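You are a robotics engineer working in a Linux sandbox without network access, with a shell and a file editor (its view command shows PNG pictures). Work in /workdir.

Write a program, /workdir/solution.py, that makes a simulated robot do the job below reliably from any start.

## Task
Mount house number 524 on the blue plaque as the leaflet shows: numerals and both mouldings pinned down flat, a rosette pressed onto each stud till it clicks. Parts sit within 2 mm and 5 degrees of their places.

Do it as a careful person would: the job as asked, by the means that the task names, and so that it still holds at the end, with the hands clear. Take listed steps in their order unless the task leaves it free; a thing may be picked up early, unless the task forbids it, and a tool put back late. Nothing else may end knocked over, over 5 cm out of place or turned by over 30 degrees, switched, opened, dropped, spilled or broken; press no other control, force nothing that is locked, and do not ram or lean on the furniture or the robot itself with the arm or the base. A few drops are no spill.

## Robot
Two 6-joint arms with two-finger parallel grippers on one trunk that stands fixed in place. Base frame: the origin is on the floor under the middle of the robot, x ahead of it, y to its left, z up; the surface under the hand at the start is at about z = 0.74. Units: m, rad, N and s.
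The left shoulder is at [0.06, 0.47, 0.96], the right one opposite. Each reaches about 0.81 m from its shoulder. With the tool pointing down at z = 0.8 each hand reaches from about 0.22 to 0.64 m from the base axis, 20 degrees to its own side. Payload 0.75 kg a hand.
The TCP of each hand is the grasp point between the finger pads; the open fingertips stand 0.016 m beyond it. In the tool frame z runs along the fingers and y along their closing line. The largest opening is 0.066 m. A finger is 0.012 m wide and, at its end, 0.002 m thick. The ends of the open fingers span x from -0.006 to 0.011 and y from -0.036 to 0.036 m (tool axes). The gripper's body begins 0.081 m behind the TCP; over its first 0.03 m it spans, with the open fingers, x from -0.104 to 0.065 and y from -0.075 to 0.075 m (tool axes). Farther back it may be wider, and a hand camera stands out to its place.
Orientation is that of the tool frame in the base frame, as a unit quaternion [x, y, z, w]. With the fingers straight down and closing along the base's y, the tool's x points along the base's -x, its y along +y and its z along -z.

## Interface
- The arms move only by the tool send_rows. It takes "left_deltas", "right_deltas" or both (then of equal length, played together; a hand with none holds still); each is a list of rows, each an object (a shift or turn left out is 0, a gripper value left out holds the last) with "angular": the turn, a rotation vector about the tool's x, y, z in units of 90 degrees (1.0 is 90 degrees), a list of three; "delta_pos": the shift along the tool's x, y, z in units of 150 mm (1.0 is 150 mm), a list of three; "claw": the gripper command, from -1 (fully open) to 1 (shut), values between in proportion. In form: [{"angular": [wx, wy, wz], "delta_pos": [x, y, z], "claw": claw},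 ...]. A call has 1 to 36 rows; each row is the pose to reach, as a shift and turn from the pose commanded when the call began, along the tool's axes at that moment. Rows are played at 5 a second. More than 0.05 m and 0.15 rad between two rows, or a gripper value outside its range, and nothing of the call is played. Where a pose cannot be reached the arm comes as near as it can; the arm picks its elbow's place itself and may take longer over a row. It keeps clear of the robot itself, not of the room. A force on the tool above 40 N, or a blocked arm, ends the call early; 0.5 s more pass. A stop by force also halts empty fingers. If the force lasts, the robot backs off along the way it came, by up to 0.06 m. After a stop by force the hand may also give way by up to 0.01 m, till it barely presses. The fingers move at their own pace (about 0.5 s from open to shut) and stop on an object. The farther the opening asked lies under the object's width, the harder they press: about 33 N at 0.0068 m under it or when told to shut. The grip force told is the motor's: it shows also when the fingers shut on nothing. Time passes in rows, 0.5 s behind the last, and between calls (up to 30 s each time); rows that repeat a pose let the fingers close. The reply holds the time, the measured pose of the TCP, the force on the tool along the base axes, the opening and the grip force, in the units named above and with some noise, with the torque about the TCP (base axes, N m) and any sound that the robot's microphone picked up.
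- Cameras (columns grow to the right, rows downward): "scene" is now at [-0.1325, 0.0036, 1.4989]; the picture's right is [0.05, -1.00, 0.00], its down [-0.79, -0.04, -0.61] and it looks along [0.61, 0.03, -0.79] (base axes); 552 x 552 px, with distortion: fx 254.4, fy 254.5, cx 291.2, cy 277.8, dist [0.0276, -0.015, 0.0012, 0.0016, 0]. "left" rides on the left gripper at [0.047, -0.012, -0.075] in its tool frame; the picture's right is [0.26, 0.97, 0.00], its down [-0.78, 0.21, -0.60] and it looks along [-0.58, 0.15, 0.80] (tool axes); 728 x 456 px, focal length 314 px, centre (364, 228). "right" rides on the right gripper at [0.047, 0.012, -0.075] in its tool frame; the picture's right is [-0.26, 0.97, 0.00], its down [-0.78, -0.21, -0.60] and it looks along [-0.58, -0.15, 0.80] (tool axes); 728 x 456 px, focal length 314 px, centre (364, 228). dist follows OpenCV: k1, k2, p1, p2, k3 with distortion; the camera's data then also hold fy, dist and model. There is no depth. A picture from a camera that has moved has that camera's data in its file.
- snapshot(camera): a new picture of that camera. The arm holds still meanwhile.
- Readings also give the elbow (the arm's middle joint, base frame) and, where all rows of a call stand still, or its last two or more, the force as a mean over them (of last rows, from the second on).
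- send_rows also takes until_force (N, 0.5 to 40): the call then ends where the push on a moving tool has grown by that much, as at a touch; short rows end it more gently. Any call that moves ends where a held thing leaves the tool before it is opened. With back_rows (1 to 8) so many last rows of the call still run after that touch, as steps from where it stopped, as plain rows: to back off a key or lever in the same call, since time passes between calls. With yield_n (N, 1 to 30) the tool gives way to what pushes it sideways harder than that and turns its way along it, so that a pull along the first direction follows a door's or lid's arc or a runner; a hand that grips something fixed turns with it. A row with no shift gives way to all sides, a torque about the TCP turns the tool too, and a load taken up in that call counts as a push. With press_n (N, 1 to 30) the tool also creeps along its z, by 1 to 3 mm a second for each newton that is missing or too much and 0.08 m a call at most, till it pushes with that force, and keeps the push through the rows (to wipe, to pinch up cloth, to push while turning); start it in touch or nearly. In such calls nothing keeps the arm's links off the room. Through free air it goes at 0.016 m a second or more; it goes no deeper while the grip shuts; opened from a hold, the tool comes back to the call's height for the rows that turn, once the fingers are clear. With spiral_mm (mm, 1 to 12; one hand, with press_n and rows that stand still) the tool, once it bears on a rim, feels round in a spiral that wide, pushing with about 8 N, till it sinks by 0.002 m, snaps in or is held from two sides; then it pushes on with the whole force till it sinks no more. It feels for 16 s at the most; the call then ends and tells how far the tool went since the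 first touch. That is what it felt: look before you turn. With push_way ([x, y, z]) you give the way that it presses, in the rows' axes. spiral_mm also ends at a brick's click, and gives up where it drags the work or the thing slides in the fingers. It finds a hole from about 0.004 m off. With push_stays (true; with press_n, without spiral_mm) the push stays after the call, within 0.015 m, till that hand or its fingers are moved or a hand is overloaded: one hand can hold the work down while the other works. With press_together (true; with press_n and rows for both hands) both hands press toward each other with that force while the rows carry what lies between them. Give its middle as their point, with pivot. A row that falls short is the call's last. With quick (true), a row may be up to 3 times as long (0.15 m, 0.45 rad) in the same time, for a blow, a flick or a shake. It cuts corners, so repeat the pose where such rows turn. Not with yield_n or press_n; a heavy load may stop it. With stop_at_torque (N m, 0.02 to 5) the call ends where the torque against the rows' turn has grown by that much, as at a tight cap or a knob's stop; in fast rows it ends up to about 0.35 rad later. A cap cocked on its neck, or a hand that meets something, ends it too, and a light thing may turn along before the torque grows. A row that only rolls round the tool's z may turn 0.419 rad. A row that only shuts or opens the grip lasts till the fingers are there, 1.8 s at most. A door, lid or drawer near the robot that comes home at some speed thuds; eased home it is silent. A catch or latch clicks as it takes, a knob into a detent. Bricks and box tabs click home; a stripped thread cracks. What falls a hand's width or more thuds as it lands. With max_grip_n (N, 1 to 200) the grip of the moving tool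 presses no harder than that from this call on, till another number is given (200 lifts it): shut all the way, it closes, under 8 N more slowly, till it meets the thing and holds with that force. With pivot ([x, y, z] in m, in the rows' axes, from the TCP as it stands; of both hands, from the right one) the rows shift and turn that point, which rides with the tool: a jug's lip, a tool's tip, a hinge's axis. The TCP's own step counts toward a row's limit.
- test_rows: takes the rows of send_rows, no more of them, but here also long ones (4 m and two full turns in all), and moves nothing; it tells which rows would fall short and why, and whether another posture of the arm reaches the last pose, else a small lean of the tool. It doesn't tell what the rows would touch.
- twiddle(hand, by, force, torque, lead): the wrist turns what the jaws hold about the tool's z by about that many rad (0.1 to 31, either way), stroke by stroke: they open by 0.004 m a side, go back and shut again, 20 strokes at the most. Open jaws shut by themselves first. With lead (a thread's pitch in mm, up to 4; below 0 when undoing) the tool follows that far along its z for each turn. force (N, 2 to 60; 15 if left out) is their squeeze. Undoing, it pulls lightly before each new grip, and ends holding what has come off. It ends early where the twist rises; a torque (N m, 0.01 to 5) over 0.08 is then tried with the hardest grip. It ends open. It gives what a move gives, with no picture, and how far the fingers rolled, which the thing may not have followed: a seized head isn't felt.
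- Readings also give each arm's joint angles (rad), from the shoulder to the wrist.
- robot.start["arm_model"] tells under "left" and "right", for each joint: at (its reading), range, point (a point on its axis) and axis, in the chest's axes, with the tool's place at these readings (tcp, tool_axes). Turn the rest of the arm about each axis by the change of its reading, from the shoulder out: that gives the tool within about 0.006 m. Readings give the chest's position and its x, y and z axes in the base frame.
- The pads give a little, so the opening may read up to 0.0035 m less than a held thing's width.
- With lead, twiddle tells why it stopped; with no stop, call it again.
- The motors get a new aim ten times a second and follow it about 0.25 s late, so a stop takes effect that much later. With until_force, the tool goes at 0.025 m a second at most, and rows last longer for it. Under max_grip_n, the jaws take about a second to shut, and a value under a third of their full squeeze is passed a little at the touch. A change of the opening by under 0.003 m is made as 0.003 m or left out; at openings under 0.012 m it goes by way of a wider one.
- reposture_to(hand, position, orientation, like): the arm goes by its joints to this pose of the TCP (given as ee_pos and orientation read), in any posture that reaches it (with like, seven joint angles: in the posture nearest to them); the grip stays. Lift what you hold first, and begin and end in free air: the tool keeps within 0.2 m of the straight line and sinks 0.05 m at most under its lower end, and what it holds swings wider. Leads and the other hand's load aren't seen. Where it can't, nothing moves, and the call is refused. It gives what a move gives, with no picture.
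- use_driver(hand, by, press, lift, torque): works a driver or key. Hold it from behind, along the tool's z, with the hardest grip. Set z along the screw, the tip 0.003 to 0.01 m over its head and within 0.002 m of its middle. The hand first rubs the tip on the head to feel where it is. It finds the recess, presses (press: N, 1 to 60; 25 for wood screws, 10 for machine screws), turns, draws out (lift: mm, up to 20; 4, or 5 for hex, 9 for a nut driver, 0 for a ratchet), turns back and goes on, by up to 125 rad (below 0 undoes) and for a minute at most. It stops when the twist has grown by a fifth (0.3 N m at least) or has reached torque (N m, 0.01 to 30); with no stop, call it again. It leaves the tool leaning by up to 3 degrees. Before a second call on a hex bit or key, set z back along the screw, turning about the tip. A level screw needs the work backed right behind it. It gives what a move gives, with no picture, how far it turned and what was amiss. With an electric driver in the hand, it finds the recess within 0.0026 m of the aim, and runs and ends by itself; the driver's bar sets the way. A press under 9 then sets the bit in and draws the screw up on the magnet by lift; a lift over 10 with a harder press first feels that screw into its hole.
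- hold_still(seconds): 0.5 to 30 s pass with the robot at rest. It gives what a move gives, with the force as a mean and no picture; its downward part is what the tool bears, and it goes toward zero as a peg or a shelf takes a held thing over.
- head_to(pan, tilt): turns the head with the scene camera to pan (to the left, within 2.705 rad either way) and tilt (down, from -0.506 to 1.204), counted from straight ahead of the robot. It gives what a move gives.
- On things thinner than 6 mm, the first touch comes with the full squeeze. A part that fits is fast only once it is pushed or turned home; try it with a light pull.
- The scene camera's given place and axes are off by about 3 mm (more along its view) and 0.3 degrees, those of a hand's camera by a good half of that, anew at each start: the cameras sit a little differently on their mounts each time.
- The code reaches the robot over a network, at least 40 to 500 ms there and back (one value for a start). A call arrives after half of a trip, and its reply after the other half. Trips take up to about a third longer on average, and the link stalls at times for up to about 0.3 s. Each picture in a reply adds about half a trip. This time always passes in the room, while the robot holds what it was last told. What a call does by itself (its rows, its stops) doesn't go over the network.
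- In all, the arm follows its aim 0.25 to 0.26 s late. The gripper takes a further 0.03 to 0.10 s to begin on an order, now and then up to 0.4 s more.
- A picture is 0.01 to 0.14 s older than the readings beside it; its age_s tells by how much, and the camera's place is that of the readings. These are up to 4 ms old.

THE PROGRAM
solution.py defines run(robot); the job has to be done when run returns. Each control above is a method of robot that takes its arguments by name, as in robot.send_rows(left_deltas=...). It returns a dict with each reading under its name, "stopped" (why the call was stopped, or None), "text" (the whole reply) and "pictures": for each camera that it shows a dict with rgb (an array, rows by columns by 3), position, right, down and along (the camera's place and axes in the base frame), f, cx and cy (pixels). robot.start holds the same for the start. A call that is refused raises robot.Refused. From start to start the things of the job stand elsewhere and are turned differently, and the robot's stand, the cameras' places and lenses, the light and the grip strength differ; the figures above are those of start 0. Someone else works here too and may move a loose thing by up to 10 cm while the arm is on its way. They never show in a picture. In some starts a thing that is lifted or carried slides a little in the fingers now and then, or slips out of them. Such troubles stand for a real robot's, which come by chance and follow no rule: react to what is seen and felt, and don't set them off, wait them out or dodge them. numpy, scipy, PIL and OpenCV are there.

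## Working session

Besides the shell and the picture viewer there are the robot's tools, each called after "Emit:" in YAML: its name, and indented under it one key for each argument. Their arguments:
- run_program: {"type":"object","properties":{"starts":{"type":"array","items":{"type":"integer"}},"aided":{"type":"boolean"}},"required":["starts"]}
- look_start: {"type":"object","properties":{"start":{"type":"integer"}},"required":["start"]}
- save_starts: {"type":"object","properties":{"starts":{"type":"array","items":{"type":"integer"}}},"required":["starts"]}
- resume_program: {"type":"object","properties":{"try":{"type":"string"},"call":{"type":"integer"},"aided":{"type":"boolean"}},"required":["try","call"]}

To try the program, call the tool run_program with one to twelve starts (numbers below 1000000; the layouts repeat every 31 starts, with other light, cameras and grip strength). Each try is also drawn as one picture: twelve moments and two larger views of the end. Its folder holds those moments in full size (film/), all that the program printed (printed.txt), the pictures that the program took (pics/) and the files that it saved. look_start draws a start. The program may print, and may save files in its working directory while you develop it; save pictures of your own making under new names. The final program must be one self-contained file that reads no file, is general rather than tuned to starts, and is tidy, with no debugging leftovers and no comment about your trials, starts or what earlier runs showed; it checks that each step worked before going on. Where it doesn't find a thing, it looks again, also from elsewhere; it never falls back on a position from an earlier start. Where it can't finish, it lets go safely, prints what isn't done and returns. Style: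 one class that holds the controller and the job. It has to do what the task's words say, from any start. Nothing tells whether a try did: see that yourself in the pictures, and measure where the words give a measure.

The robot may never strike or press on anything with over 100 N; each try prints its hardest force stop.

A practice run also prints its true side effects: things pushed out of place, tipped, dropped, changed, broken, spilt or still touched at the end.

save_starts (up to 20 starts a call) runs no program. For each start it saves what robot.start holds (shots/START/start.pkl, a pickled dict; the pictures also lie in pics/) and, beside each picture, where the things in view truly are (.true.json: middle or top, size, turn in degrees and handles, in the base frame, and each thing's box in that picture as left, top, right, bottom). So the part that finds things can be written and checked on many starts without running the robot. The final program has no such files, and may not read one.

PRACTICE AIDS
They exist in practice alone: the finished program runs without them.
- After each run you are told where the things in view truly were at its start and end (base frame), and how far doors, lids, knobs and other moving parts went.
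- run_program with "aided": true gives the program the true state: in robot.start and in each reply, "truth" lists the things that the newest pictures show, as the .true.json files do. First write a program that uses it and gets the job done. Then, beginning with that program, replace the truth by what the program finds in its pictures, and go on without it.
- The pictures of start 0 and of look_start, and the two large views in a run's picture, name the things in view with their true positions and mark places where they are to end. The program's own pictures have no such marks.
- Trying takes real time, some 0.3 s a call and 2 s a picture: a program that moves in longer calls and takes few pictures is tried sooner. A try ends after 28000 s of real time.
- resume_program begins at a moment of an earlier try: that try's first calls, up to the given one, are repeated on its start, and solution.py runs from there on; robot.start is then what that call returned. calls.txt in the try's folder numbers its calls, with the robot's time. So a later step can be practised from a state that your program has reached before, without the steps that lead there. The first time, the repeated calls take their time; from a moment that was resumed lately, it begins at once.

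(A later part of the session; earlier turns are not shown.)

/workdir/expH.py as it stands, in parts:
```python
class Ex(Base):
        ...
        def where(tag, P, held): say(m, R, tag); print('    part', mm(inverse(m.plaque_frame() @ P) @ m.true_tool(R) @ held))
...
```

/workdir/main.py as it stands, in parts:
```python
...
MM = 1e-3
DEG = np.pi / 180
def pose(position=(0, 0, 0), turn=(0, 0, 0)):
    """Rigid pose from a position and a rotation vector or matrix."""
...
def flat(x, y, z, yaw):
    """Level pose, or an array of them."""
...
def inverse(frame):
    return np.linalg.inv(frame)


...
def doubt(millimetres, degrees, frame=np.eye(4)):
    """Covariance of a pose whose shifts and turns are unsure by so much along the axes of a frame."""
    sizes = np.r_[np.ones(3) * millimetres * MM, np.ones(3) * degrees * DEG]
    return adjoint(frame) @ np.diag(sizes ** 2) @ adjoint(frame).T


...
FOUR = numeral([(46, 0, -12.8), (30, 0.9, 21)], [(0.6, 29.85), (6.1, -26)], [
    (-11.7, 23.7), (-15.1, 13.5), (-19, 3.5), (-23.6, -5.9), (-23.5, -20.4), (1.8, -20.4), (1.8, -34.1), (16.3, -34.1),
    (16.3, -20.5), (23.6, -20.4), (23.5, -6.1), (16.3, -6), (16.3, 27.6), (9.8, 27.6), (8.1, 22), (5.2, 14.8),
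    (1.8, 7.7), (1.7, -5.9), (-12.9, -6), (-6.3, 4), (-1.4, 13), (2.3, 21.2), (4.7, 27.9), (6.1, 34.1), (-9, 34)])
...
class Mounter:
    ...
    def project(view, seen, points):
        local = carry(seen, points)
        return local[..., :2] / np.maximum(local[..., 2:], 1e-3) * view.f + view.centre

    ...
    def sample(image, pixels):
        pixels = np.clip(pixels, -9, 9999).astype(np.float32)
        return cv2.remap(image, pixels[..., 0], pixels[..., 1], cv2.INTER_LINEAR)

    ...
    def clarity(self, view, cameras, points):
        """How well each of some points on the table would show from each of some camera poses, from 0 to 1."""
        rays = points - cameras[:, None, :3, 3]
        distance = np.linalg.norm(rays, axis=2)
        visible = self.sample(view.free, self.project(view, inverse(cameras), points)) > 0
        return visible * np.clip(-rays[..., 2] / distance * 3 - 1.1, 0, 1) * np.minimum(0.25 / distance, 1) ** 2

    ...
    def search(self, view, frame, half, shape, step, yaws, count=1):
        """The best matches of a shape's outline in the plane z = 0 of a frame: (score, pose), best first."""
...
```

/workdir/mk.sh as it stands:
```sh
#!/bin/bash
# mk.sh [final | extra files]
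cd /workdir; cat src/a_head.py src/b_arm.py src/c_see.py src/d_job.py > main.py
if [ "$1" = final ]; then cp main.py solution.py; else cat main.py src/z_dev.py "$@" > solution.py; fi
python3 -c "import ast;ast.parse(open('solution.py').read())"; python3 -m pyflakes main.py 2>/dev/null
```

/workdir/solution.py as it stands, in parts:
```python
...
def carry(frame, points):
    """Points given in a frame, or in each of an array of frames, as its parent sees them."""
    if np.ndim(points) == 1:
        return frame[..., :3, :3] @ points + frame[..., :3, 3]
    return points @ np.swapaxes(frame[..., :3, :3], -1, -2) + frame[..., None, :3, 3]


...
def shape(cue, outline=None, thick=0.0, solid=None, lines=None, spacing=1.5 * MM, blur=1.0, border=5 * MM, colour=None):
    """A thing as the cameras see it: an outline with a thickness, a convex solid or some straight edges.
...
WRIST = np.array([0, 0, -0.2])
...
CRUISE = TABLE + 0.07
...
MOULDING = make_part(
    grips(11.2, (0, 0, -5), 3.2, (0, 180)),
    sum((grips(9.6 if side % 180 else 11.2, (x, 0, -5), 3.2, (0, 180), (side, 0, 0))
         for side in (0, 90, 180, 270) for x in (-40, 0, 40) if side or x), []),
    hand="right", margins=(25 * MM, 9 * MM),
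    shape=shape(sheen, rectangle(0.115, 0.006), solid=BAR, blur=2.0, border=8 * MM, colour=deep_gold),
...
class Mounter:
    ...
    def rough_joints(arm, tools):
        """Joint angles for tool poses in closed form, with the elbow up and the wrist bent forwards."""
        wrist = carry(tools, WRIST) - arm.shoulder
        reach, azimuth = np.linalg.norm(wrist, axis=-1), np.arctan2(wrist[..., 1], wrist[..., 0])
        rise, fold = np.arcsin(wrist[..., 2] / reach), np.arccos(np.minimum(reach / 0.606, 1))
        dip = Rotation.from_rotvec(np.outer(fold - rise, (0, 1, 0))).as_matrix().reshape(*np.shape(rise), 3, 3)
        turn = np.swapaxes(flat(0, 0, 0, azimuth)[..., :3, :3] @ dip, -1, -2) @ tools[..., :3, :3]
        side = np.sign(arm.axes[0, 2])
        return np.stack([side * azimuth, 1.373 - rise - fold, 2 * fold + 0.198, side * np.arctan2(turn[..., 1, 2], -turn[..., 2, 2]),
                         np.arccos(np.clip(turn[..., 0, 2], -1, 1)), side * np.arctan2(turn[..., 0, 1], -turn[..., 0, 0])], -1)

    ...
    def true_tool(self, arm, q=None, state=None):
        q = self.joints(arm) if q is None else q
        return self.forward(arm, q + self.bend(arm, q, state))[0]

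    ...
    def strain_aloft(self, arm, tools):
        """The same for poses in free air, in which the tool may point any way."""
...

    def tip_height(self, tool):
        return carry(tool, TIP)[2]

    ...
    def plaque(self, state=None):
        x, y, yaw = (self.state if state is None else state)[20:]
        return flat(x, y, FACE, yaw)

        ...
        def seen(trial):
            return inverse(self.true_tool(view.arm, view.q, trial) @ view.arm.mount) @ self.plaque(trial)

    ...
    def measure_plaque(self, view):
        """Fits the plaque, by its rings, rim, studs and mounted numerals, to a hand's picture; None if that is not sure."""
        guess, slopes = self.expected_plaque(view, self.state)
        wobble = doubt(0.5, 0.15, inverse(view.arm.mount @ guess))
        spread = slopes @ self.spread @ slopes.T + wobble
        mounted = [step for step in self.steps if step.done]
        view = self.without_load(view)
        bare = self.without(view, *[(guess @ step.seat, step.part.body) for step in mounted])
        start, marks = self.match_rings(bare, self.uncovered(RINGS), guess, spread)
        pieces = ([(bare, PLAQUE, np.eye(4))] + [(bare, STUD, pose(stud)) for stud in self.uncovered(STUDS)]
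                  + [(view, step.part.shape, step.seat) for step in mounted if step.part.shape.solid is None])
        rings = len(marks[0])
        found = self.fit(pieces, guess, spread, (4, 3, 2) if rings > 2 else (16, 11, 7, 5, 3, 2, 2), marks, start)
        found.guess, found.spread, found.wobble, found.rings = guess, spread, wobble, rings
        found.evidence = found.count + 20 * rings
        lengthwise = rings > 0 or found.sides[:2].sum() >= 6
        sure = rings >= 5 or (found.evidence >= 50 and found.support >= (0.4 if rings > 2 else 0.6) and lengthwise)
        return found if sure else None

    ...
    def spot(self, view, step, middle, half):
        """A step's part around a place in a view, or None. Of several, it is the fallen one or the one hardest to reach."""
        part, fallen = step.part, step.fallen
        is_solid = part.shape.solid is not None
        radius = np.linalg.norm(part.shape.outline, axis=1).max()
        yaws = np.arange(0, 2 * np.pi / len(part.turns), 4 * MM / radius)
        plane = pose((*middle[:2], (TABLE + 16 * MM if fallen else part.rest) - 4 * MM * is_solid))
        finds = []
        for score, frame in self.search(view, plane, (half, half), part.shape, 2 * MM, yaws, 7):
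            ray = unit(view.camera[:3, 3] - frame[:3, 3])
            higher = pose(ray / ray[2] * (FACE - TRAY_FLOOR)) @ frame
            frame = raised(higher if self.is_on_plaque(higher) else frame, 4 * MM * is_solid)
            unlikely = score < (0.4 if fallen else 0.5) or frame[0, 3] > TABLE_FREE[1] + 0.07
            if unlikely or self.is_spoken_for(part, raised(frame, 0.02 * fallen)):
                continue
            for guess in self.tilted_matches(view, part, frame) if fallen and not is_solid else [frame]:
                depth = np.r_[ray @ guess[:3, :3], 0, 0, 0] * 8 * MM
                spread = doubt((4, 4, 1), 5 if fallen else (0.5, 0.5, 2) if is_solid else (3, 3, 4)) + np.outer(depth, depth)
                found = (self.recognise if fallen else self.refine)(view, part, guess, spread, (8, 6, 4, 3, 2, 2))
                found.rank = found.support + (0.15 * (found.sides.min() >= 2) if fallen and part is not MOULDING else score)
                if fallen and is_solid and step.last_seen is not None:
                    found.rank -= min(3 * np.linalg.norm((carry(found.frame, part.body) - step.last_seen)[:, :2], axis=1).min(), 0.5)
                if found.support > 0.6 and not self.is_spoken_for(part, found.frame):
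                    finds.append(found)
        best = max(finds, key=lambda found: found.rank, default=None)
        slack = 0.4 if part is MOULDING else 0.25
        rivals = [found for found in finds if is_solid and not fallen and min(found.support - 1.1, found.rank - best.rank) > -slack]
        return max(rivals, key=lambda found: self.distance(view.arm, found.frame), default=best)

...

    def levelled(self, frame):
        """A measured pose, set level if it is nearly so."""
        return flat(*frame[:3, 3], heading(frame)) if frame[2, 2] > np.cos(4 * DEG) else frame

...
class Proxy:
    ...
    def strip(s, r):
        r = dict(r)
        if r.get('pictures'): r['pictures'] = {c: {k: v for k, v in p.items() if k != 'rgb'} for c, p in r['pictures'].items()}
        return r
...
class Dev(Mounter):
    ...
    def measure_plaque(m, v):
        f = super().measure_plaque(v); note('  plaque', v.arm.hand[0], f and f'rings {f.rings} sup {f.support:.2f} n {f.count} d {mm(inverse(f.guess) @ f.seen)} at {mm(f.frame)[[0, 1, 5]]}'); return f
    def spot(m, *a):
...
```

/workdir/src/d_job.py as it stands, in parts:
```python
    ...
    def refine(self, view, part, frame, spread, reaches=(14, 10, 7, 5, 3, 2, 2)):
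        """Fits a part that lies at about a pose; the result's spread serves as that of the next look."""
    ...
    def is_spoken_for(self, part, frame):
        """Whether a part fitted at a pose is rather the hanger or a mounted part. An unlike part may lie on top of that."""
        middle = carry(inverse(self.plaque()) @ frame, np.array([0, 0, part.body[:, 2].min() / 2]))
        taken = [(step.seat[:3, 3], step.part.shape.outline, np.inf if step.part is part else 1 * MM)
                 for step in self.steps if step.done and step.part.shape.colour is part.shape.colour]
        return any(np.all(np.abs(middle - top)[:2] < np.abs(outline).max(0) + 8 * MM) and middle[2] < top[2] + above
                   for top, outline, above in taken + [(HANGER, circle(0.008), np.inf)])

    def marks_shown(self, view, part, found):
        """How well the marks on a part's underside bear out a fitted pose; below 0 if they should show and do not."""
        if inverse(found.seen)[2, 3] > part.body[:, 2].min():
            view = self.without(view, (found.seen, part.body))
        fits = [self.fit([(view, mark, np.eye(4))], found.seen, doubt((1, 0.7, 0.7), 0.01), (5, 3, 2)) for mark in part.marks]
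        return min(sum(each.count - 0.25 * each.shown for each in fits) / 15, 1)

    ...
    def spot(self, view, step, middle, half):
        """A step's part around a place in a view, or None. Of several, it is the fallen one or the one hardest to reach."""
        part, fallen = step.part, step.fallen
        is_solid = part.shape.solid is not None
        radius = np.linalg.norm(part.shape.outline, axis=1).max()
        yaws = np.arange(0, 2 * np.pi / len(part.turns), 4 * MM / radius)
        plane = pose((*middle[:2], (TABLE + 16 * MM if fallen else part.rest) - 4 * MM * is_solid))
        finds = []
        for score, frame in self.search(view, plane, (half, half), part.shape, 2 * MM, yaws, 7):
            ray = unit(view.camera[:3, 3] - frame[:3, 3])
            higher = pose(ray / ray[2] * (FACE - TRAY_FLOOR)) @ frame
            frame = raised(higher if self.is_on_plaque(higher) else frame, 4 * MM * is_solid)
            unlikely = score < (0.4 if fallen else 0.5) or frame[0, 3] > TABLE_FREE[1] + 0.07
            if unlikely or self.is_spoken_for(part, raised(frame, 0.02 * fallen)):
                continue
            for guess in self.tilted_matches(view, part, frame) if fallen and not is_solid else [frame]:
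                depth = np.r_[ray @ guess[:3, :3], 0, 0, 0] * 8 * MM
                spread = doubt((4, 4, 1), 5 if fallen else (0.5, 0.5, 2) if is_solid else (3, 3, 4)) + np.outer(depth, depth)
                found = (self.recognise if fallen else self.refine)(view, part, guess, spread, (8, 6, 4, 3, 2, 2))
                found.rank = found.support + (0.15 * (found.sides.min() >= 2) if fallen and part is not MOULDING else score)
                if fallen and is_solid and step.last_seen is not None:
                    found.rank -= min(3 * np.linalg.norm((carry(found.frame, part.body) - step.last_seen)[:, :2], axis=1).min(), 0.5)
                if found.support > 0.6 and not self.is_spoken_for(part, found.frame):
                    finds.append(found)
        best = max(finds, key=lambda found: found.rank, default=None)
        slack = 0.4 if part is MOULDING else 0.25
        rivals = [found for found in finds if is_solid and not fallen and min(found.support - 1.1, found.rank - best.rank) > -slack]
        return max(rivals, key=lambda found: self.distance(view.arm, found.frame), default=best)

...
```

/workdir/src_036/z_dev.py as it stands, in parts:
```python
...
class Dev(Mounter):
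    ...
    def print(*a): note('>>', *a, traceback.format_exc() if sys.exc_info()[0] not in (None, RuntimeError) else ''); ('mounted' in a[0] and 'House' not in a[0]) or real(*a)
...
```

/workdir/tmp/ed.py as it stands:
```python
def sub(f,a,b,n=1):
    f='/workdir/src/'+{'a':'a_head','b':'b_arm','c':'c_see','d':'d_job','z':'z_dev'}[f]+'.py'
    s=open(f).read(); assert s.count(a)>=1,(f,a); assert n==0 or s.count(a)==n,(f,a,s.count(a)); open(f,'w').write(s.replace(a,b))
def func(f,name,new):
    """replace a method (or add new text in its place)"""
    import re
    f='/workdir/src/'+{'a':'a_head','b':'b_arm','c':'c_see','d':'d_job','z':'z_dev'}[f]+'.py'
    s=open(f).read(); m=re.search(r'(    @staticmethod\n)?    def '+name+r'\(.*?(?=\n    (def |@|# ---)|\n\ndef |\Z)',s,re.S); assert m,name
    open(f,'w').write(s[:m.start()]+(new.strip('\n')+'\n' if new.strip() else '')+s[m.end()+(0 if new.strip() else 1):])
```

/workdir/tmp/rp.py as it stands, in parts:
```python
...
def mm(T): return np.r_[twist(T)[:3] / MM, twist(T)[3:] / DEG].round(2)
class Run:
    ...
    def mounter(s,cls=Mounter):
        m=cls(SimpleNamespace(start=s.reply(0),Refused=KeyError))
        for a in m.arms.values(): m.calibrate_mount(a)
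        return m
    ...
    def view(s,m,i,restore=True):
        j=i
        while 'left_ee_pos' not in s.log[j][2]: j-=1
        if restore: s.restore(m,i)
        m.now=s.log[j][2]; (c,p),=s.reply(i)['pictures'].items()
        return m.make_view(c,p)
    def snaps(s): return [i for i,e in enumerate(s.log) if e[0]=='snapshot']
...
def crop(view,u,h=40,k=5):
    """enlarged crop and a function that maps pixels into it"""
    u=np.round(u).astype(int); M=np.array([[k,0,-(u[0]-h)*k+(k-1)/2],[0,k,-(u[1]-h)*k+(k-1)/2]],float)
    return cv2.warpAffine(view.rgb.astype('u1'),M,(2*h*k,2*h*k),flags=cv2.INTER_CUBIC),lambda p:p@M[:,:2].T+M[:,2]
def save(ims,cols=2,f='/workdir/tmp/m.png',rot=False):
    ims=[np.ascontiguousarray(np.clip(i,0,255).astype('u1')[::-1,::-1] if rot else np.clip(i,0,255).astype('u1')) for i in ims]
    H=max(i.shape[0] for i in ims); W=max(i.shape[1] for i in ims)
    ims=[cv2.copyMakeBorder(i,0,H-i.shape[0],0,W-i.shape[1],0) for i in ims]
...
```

```bash
cd /workdir/tmp; cat > e3.py <<'E'
from ed import *
sub('d','''    def marks_shown(self''','''    def is_orange(self, view, part, found):
        """Whether most of what lies within a fitted outline is too red to be gold."""
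        pixels = self.project(view, found.seen, 0.6 * part.body + 0.4 * part.body.mean(0))[None]
        red, green, blue = np.log(self.sample(view.rgb, pixels)[self.sample(view.free, pixels) > 0] + 12).T
        return 2 * (red - green > 0.33 * np.maximum(red - blue, 0.3)).sum() > len(red)

    def marks_shown(self''')
sub('d','''                if found.support > 0.6 and not self.is_spoken_for(part, found.frame):
''','''                mistaken = self.is_spoken_for(part, found.frame) or (is_solid and self.is_orange(view, part, found))
                if found.support > 0.6 and not mistaken:
''')
E
python3 e3.py; cd ..; ./mk.sh; cd tmp; cat > t15.py <<'E'
from rp import *
r=Run(38,12); m=r.mounter(); ims=[]
for j in [j for j in r.snaps() if 123<=j<=310]:
    v=r.view(m,j)
    if not v.arm: continue
    p=np.array([0.355,0.1,0.784]); c=m.clarity(v,v.camera[None],p[None])[0,0]
    if c>0.3:
        st=m.steps[2]; st.fallen=True
        ms=m.search(v,pose(p),(0.06,0.06),FOUR.shape,2*MM,np.arange(0,360,5)*DEG,1)
        f=m.refine(v,FOUR,flat(*p,-16*DEG),doubt(5,3),(8,6,4,3,2,2))
        print(j,round(c,2),round(ms[0][0],2),mm(ms[0][1]),'true fit',round(f.support,2),f.count,mm(f.frame))
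        if len(ims)<6: ims.append(crop(v,m.project(v,inverse(v.camera),p),90,2)[0])
save(ims,3,rot=True)
E
python3 t15.py
```

```text
127 1.0 0.53 [405.  78. 784.   0.   0.  85.] true fit 0.04 9 [354.79 101.3  783.94  -0.12   0.04 -15.89]
135 1.0 0.49 [403.  92. 784.   0.   0. -75.] true fit 0.04 8 [353.96  99.96 783.53   0.09   0.05 -16.21]
150 0.76 0.49 [ 399.   92.  784.   -0.   -0. -125.] true fit 0.08 14 [353.16 105.61 785.64   1.01  -0.21 -17.39]
157 0.76 0.5 [403.  92. 784.   0.   0. -30.] true fit 0.11 18 [353.79  98.29 783.01   0.1   -0.33 -12.7 ]
165 1.0 0.53 [407.  90. 784.   0.   0. -45.] true fit 0.1 17 [355.46  94.7  783.1    0.19  -0.06 -11.56]
171 1.0 0.51 [403.  92. 784.   0.   0. -75.] true fit 0.03 7 [353.65  99.93 783.38   0.11   0.06 -16.23]
180 0.62 0.55 [ 407.   86.  784.   -0.   -0. -125.] true fit 0.03 7 [354.54 104.16 787.32  -0.51  -0.39 -15.55]
189 1.0 0.5 [349.  44. 784.   0.   0. 150.] true fit 0.17 35 [352.53 100.5  782.9   -1.02   0.23 -13.82]
192 0.71 0.47 [393.  80. 784.   0.   0. 150.] true fit 0.05 8 [355.23  99.63 783.42  -1.01   0.01 -14.45]
200 1.0 0.53 [407.  92. 784.   0.   0. -45.] true fit 0.09 16 [355.06  95.69 782.46  -0.02  -0.28 -11.39]
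206 1.0 0.5 [403.  94. 784.   0.   0. -75.] true fit 0.03 6 [353.88 100.17 783.78   0.03   0.02 -16.2 ]
215 0.62 0.54 [ 407.   86.  784.   -0.   -0. -125.] true fit 0.03 6 [353.23 103.45 786.94  -0.2   -0.37 -15.62]
233 0.71 0.46 [395.  80. 784.   0.   0. 150.] true fit 0.11 19 [354.65  98.38 784.14  -0.55  -0.65  -9.61]
237 1.0 0.53 [407.  92. 784.   0.   0. -45.] true fit 0.08 14 [354.97  96.17 782.16   0.09  -0.27 -13.4 ]
243 1.0 0.51 [403.  92. 784.   0.   0. -75.] true fit 0.04 8 [353.81  99.87 783.9    0.01   0.01 -16.16]
252 0.59 0.6 [ 407.   84.  784.   -0.   -0. -125.] true fit 0.09 13 [355.63  98.79 783.22   0.69   0.11 -14.52]
257 0.58 0.39 [401. 114. 784.   0.   0. 155.] true fit 0.14 14 [352.82 101.21 783.6   -0.02  -0.15 -16.01]
260 1.0 0.35 [365. 132. 784.   0.   0. 155.] true fit 0.0 0 [355. 100. 784.   0.  -0. -16.]
269 1.0 0.48 [301.  72. 784.   0.   0.  70.] true fit 0.18 33 [352.83 100.2  785.65  -0.96   0.19 -14.41]
276 1.0 0.5 [305.  80. 784.   0.   0.  70.] true fit 0.11 23 [356.46  98.67 786.12   0.71  -0.71 -20.24]
280 1.0 0.54 [377. 116. 784.   0.   0. 175.] true fit 0.2 25 [354.91 100.22 781.17  -0.4    1.06 -15.52]
284 0.97 0.5 [375. 116. 784.   0.   0.  -5.] true fit 0.18 36 [361.09 104.35 781.98   1.87   0.35 -23.6 ]
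291 0.58 0.53 [333.  48. 784.   0.   0.  15.] true fit 0.08 14 [351.99 100.1  784.31   0.17   0.18 -15.85]
303 0.85 0.48 [303.  72. 784.   0.   0.  65.] true fit 0.18 37 [357.18 100.91 784.07  -0.82  -1.01 -17.12]
307 1.0 0.47 [ 323.   58.  784.   -0.   -0. -130.] true fit 0.21 42 [354.37 103.15 779.14  -2.96   3.33 -19.02]
```

View /workdir/tmp/m.png

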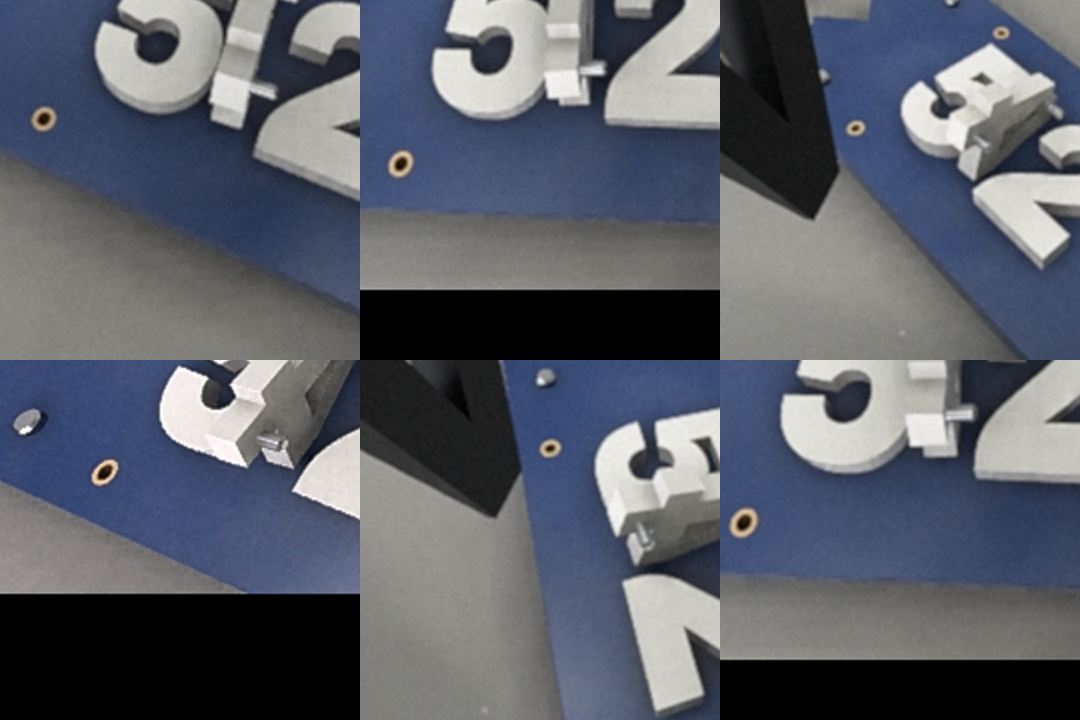

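```bash
cd /workdir; ./mk.sh final; cp -r src src_039; python3 - <<'E'
import ast,re,collections
s=open('/workdir/solution.py').read(); t=ast.parse(s)
names=collections.Counter(re.findall(r'[A-Za-z_]\w*',s))
defs=[n.name for n in ast.walk(t) if isinstance(n,(ast.FunctionDef,ast.ClassDef))]+[x.id for n in t.body if isinstance(n,ast.Assign) for x in n.targets if isinstance(x,ast.Name)]
print('unused defs',[d for d in defs if names[d]<2])
for f in ast.walk(t):
    if isinstance(f,ast.FunctionDef):
        st={n.id for n in ast.walk(f) if isinstance(n,ast.Name) and isinstance(n.ctx,ast.Store)}|{a.arg for a in f.args.args}
        ld={n.id for n in ast.walk(f) if isinstance(n,ast.Name) and isinstance(n.ctx,ast.Load)}
        u=st-ld-{'_'}
        if u: print(f.name,u)
attrs=collections.Counter(n.attr for n in ast.walk(t) if isinstance(n,ast.Attribute) and isinstance(n.ctx,ast.Load))
kw={k.arg for n in ast.walk(t) if isinstance(n,ast.Call) and getattr(n.func,'id','') in('SimpleNamespace','make_part') for k in n.keywords if k.arg}|{n.attr for n in ast.walk(t) if isinstance(n,ast.Attribute) and isinstance(n.ctx,ast.Store)}
print('unread attrs',[k for k in kw if not attrs[k]])
L=s.split('\n'); print(len(L),'lines; >130:',sum(len(l)>130 for l in L),'>120:',sum(len(l)>120 for l in L),max(map(len,L)))
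print([l.strip() for l in L if re.search(r'\b(trial|start \d|run \d|debug|truth|open\(|TODO)',l)])
print('classes',[n.name for n in t.body if isinstance(n,ast.ClassDef)])
E
```

```text
unused defs ['run', '__init__']
tip_height {'self'}
levelled {'self'}
unread attrs ['rings']
1784 lines; >130: 10 >120: 64 145
['def seen(trial):', 'return inverse(self.true_tool(view.arm, view.q, trial) @ view.arm.mount) @ self.plaque(trial)']
classes ['Mounter']
```

```bash
cd /workdir; awk 'length>130 {print FILENAME":"FNR": "$0}' src/[a-d]_*.py
```

```text
src/a_head.py:175: FINGER_BALLS = np.array([(2.5, 2, 14, 5.5), (1.5, 4, 6, 7.5), (0.5, 7, -4, 9.5), (-0.5, 10, -16, 14), (-2, 14, -32, 19), (-5, 17, -55, 25)]) * MM
src/b_arm.py:62:         return np.stack([side * azimuth, 1.373 - rise - fold, 2 * fold + 0.198, side * np.arctan2(turn[..., 1, 2], -turn[..., 2, 2]),
src/b_arm.py:140:         wrist, (forearm_roll, bend, roll) = carry(tools, WRIST), np.abs(np.moveaxis(self.rough_joints(arm, tools)[..., 3:], -1, 0))
src/b_arm.py:144:         allowed = ((reach < 0.57) & (wrist[..., 0] > 0.23) & (wrist[..., 1] * np.sign(arm.shoulder[1]) > 0.02) & (forearm_roll < 2.4)
src/c_see.py:218:             best[np.all(np.abs(carry(inverse(match), places)[..., :2]) < np.abs(shape.outline).max(0) * 0.6 + 8 * MM, axis=2)] = -1
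src/d_job.py:218:                     found.rank -= min(3 * np.linalg.norm((carry(found.frame, part.body) - step.last_seen)[:, :2], axis=1).min(), 0.5)
src/d_job.py:224:         rivals = [found for found in finds if is_solid and not fallen and min(found.support - 1.1, found.rank - best.rank) > -slack]
src/d_job.py:250:         """Strain of each grip on a part at a pose, with more if it is unusual, needs a handover, spans a rim or has missed before."""
src/d_job.py:406:         room = np.array([(np.linalg.norm(ours[:, None] - theirs, axis=2) - radii - their_radii.T).min() for ours, radii in others])
src/d_job.py:418:         giving = self.strain_aloft(giver, offers @ holding) + np.where(np.all(body[..., ::2] > (0.28, CRUISE + 0.03), (1, 2)), 0, np.inf)
```

```bash
cd /workdir/tmp; cat > e4.py <<'E'
from ed import *
sub('a','(-0.5, 10, -16, 14), (-2, 14, -32, 19),','(-0.5, 10, -16, 14),\n                         (-2, 14, -32, 19),')
sub('b','''        return np.stack([side * azimuth, 1.373 - rise - fold, 2 * fold + 0.198, side * np.arctan2(turn[..., 1, 2], -turn[..., 2, 2]),
                         np.arccos(np.clip(turn[..., 0, 2], -1, 1)), side * np.arctan2(turn[..., 0, 1], -turn[..., 0, 0])], -1)
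''','''        return np.stack([side * azimuth, 1.373 - rise - fold, 2 * fold + 0.198,
                         side * np.arctan2(turn[..., 1, 2], -turn[..., 2, 2]), np.arccos(np.clip(turn[..., 0, 2], -1, 1)),
                         side * np.arctan2(turn[..., 0, 1], -turn[..., 0, 0])], -1)
''')
sub('b','''        wrist, (forearm_roll, bend, roll) = carry(tools, WRIST), np.abs(np.moveaxis(self.rough_joints(arm, tools)[..., 3:], -1, 0))
''','''        wrist = carry(tools, WRIST)
        forearm_roll, bend, roll = np.abs(np.moveaxis(self.rough_joints(arm, tools)[..., 3:], -1, 0))
''')
sub('b',''' > 0.02) & (forearm_roll < 2.4)
                   & (roll < 2.7)''',''' > 0.02)
                   & (forearm_roll < 2.4) & (roll < 2.7)''')
sub('c','''            best[np.all(np.abs(carry(inverse(match), places)[..., :2]) < np.abs(shape.outline).max(0) * 0.6 + 8 * MM, axis=2)] = -1
''','''            apart = np.abs(carry(inverse(match), places)[..., :2])
            best[np.all(apart < np.abs(shape.outline).max(0) * 0.6 + 8 * MM, axis=2)] = -1
''')
sub('d','''                    found.rank -= min(3 * np.linalg.norm((carry(found.frame, part.body) - step.last_seen)[:, :2], axis=1).min(), 0.5)
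''','''                    away = np.linalg.norm((carry(found.frame, part.body) - step.last_seen)[:, :2], axis=1).min()
                    found.rank -= min(3 * away, 0.5)
''')
sub('d','''        slack = 0.4 if part is MOULDING else 0.25
        rivals = [found for found in finds if is_solid and not fallen and min(found.support - 1.1, found.rank - best.rank) > -slack]
''','''        if fallen or not is_solid:
            return best
        slack = 0.4 if part is MOULDING else 0.25
        rivals = [found for found in finds if min(found.support - 1.1, found.rank - best.rank) > -slack]
''')
sub('d','Strain of each grip on a part at a pose, with more if it is unusual, needs a handover, spans a rim or has missed before.',
 'Strain of each grip on a part at a pose; more if it is unusual, needs a handover, spans a rim or has missed.')
sub('d','''        room = np.array([(np.linalg.norm(ours[:, None] - theirs, axis=2) - radii - their_radii.T).min() for ours, radii in others])
''','''        room = np.array([(np.linalg.norm(ours[:, None] - theirs, axis=2) - radii - their_radii.T).min()
                         for ours, radii in others])
''')
sub('d','''        giving = self.strain_aloft(giver, offers @ holding) + np.where(np.all(body[..., ::2] > (0.28, CRUISE + 0.03), (1, 2)), 0, np.inf)
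''','''        clear = np.all(body[..., ::2] > (0.28, CRUISE + 0.03), (1, 2))
        giving = np.where(clear, self.strain_aloft(giver, offers @ holding), np.inf)
''')
sub('c','''        def seen(trial):
            return inverse(self.true_tool(view.arm, view.q, trial) @ view.arm.mount) @ self.plaque(trial)''','''        def seen(terms):
            return inverse(self.true_tool(view.arm, view.q, terms) @ view.arm.mount) @ self.plaque(terms)''')
sub('c','found.guess, found.spread, found.wobble, found.rings = guess, spread, wobble, rings','found.guess, found.spread, found.wobble = guess, spread, wobble')
sub('z','rings {f.rings}','rings {(f.evidence - f.count) // 20}')
sub('b','    def tip_height(self, tool):','    @staticmethod\n    def tip_height(tool):')
sub('d','    def levelled(self, frame):','    @staticmethod\n    def levelled(frame):')
E
python3 e4.py; cd ..; ./mk.sh final; awk 'length>130 {print FNR": "$0}' solution.py; rm -rf src_039; cp -r src src_039; python3 -c "import solution; print('ok')"; md5sum solution.py
```

```text
ok
126aa337e1084e33916d37a9dfa4a0f0  solution.py
```

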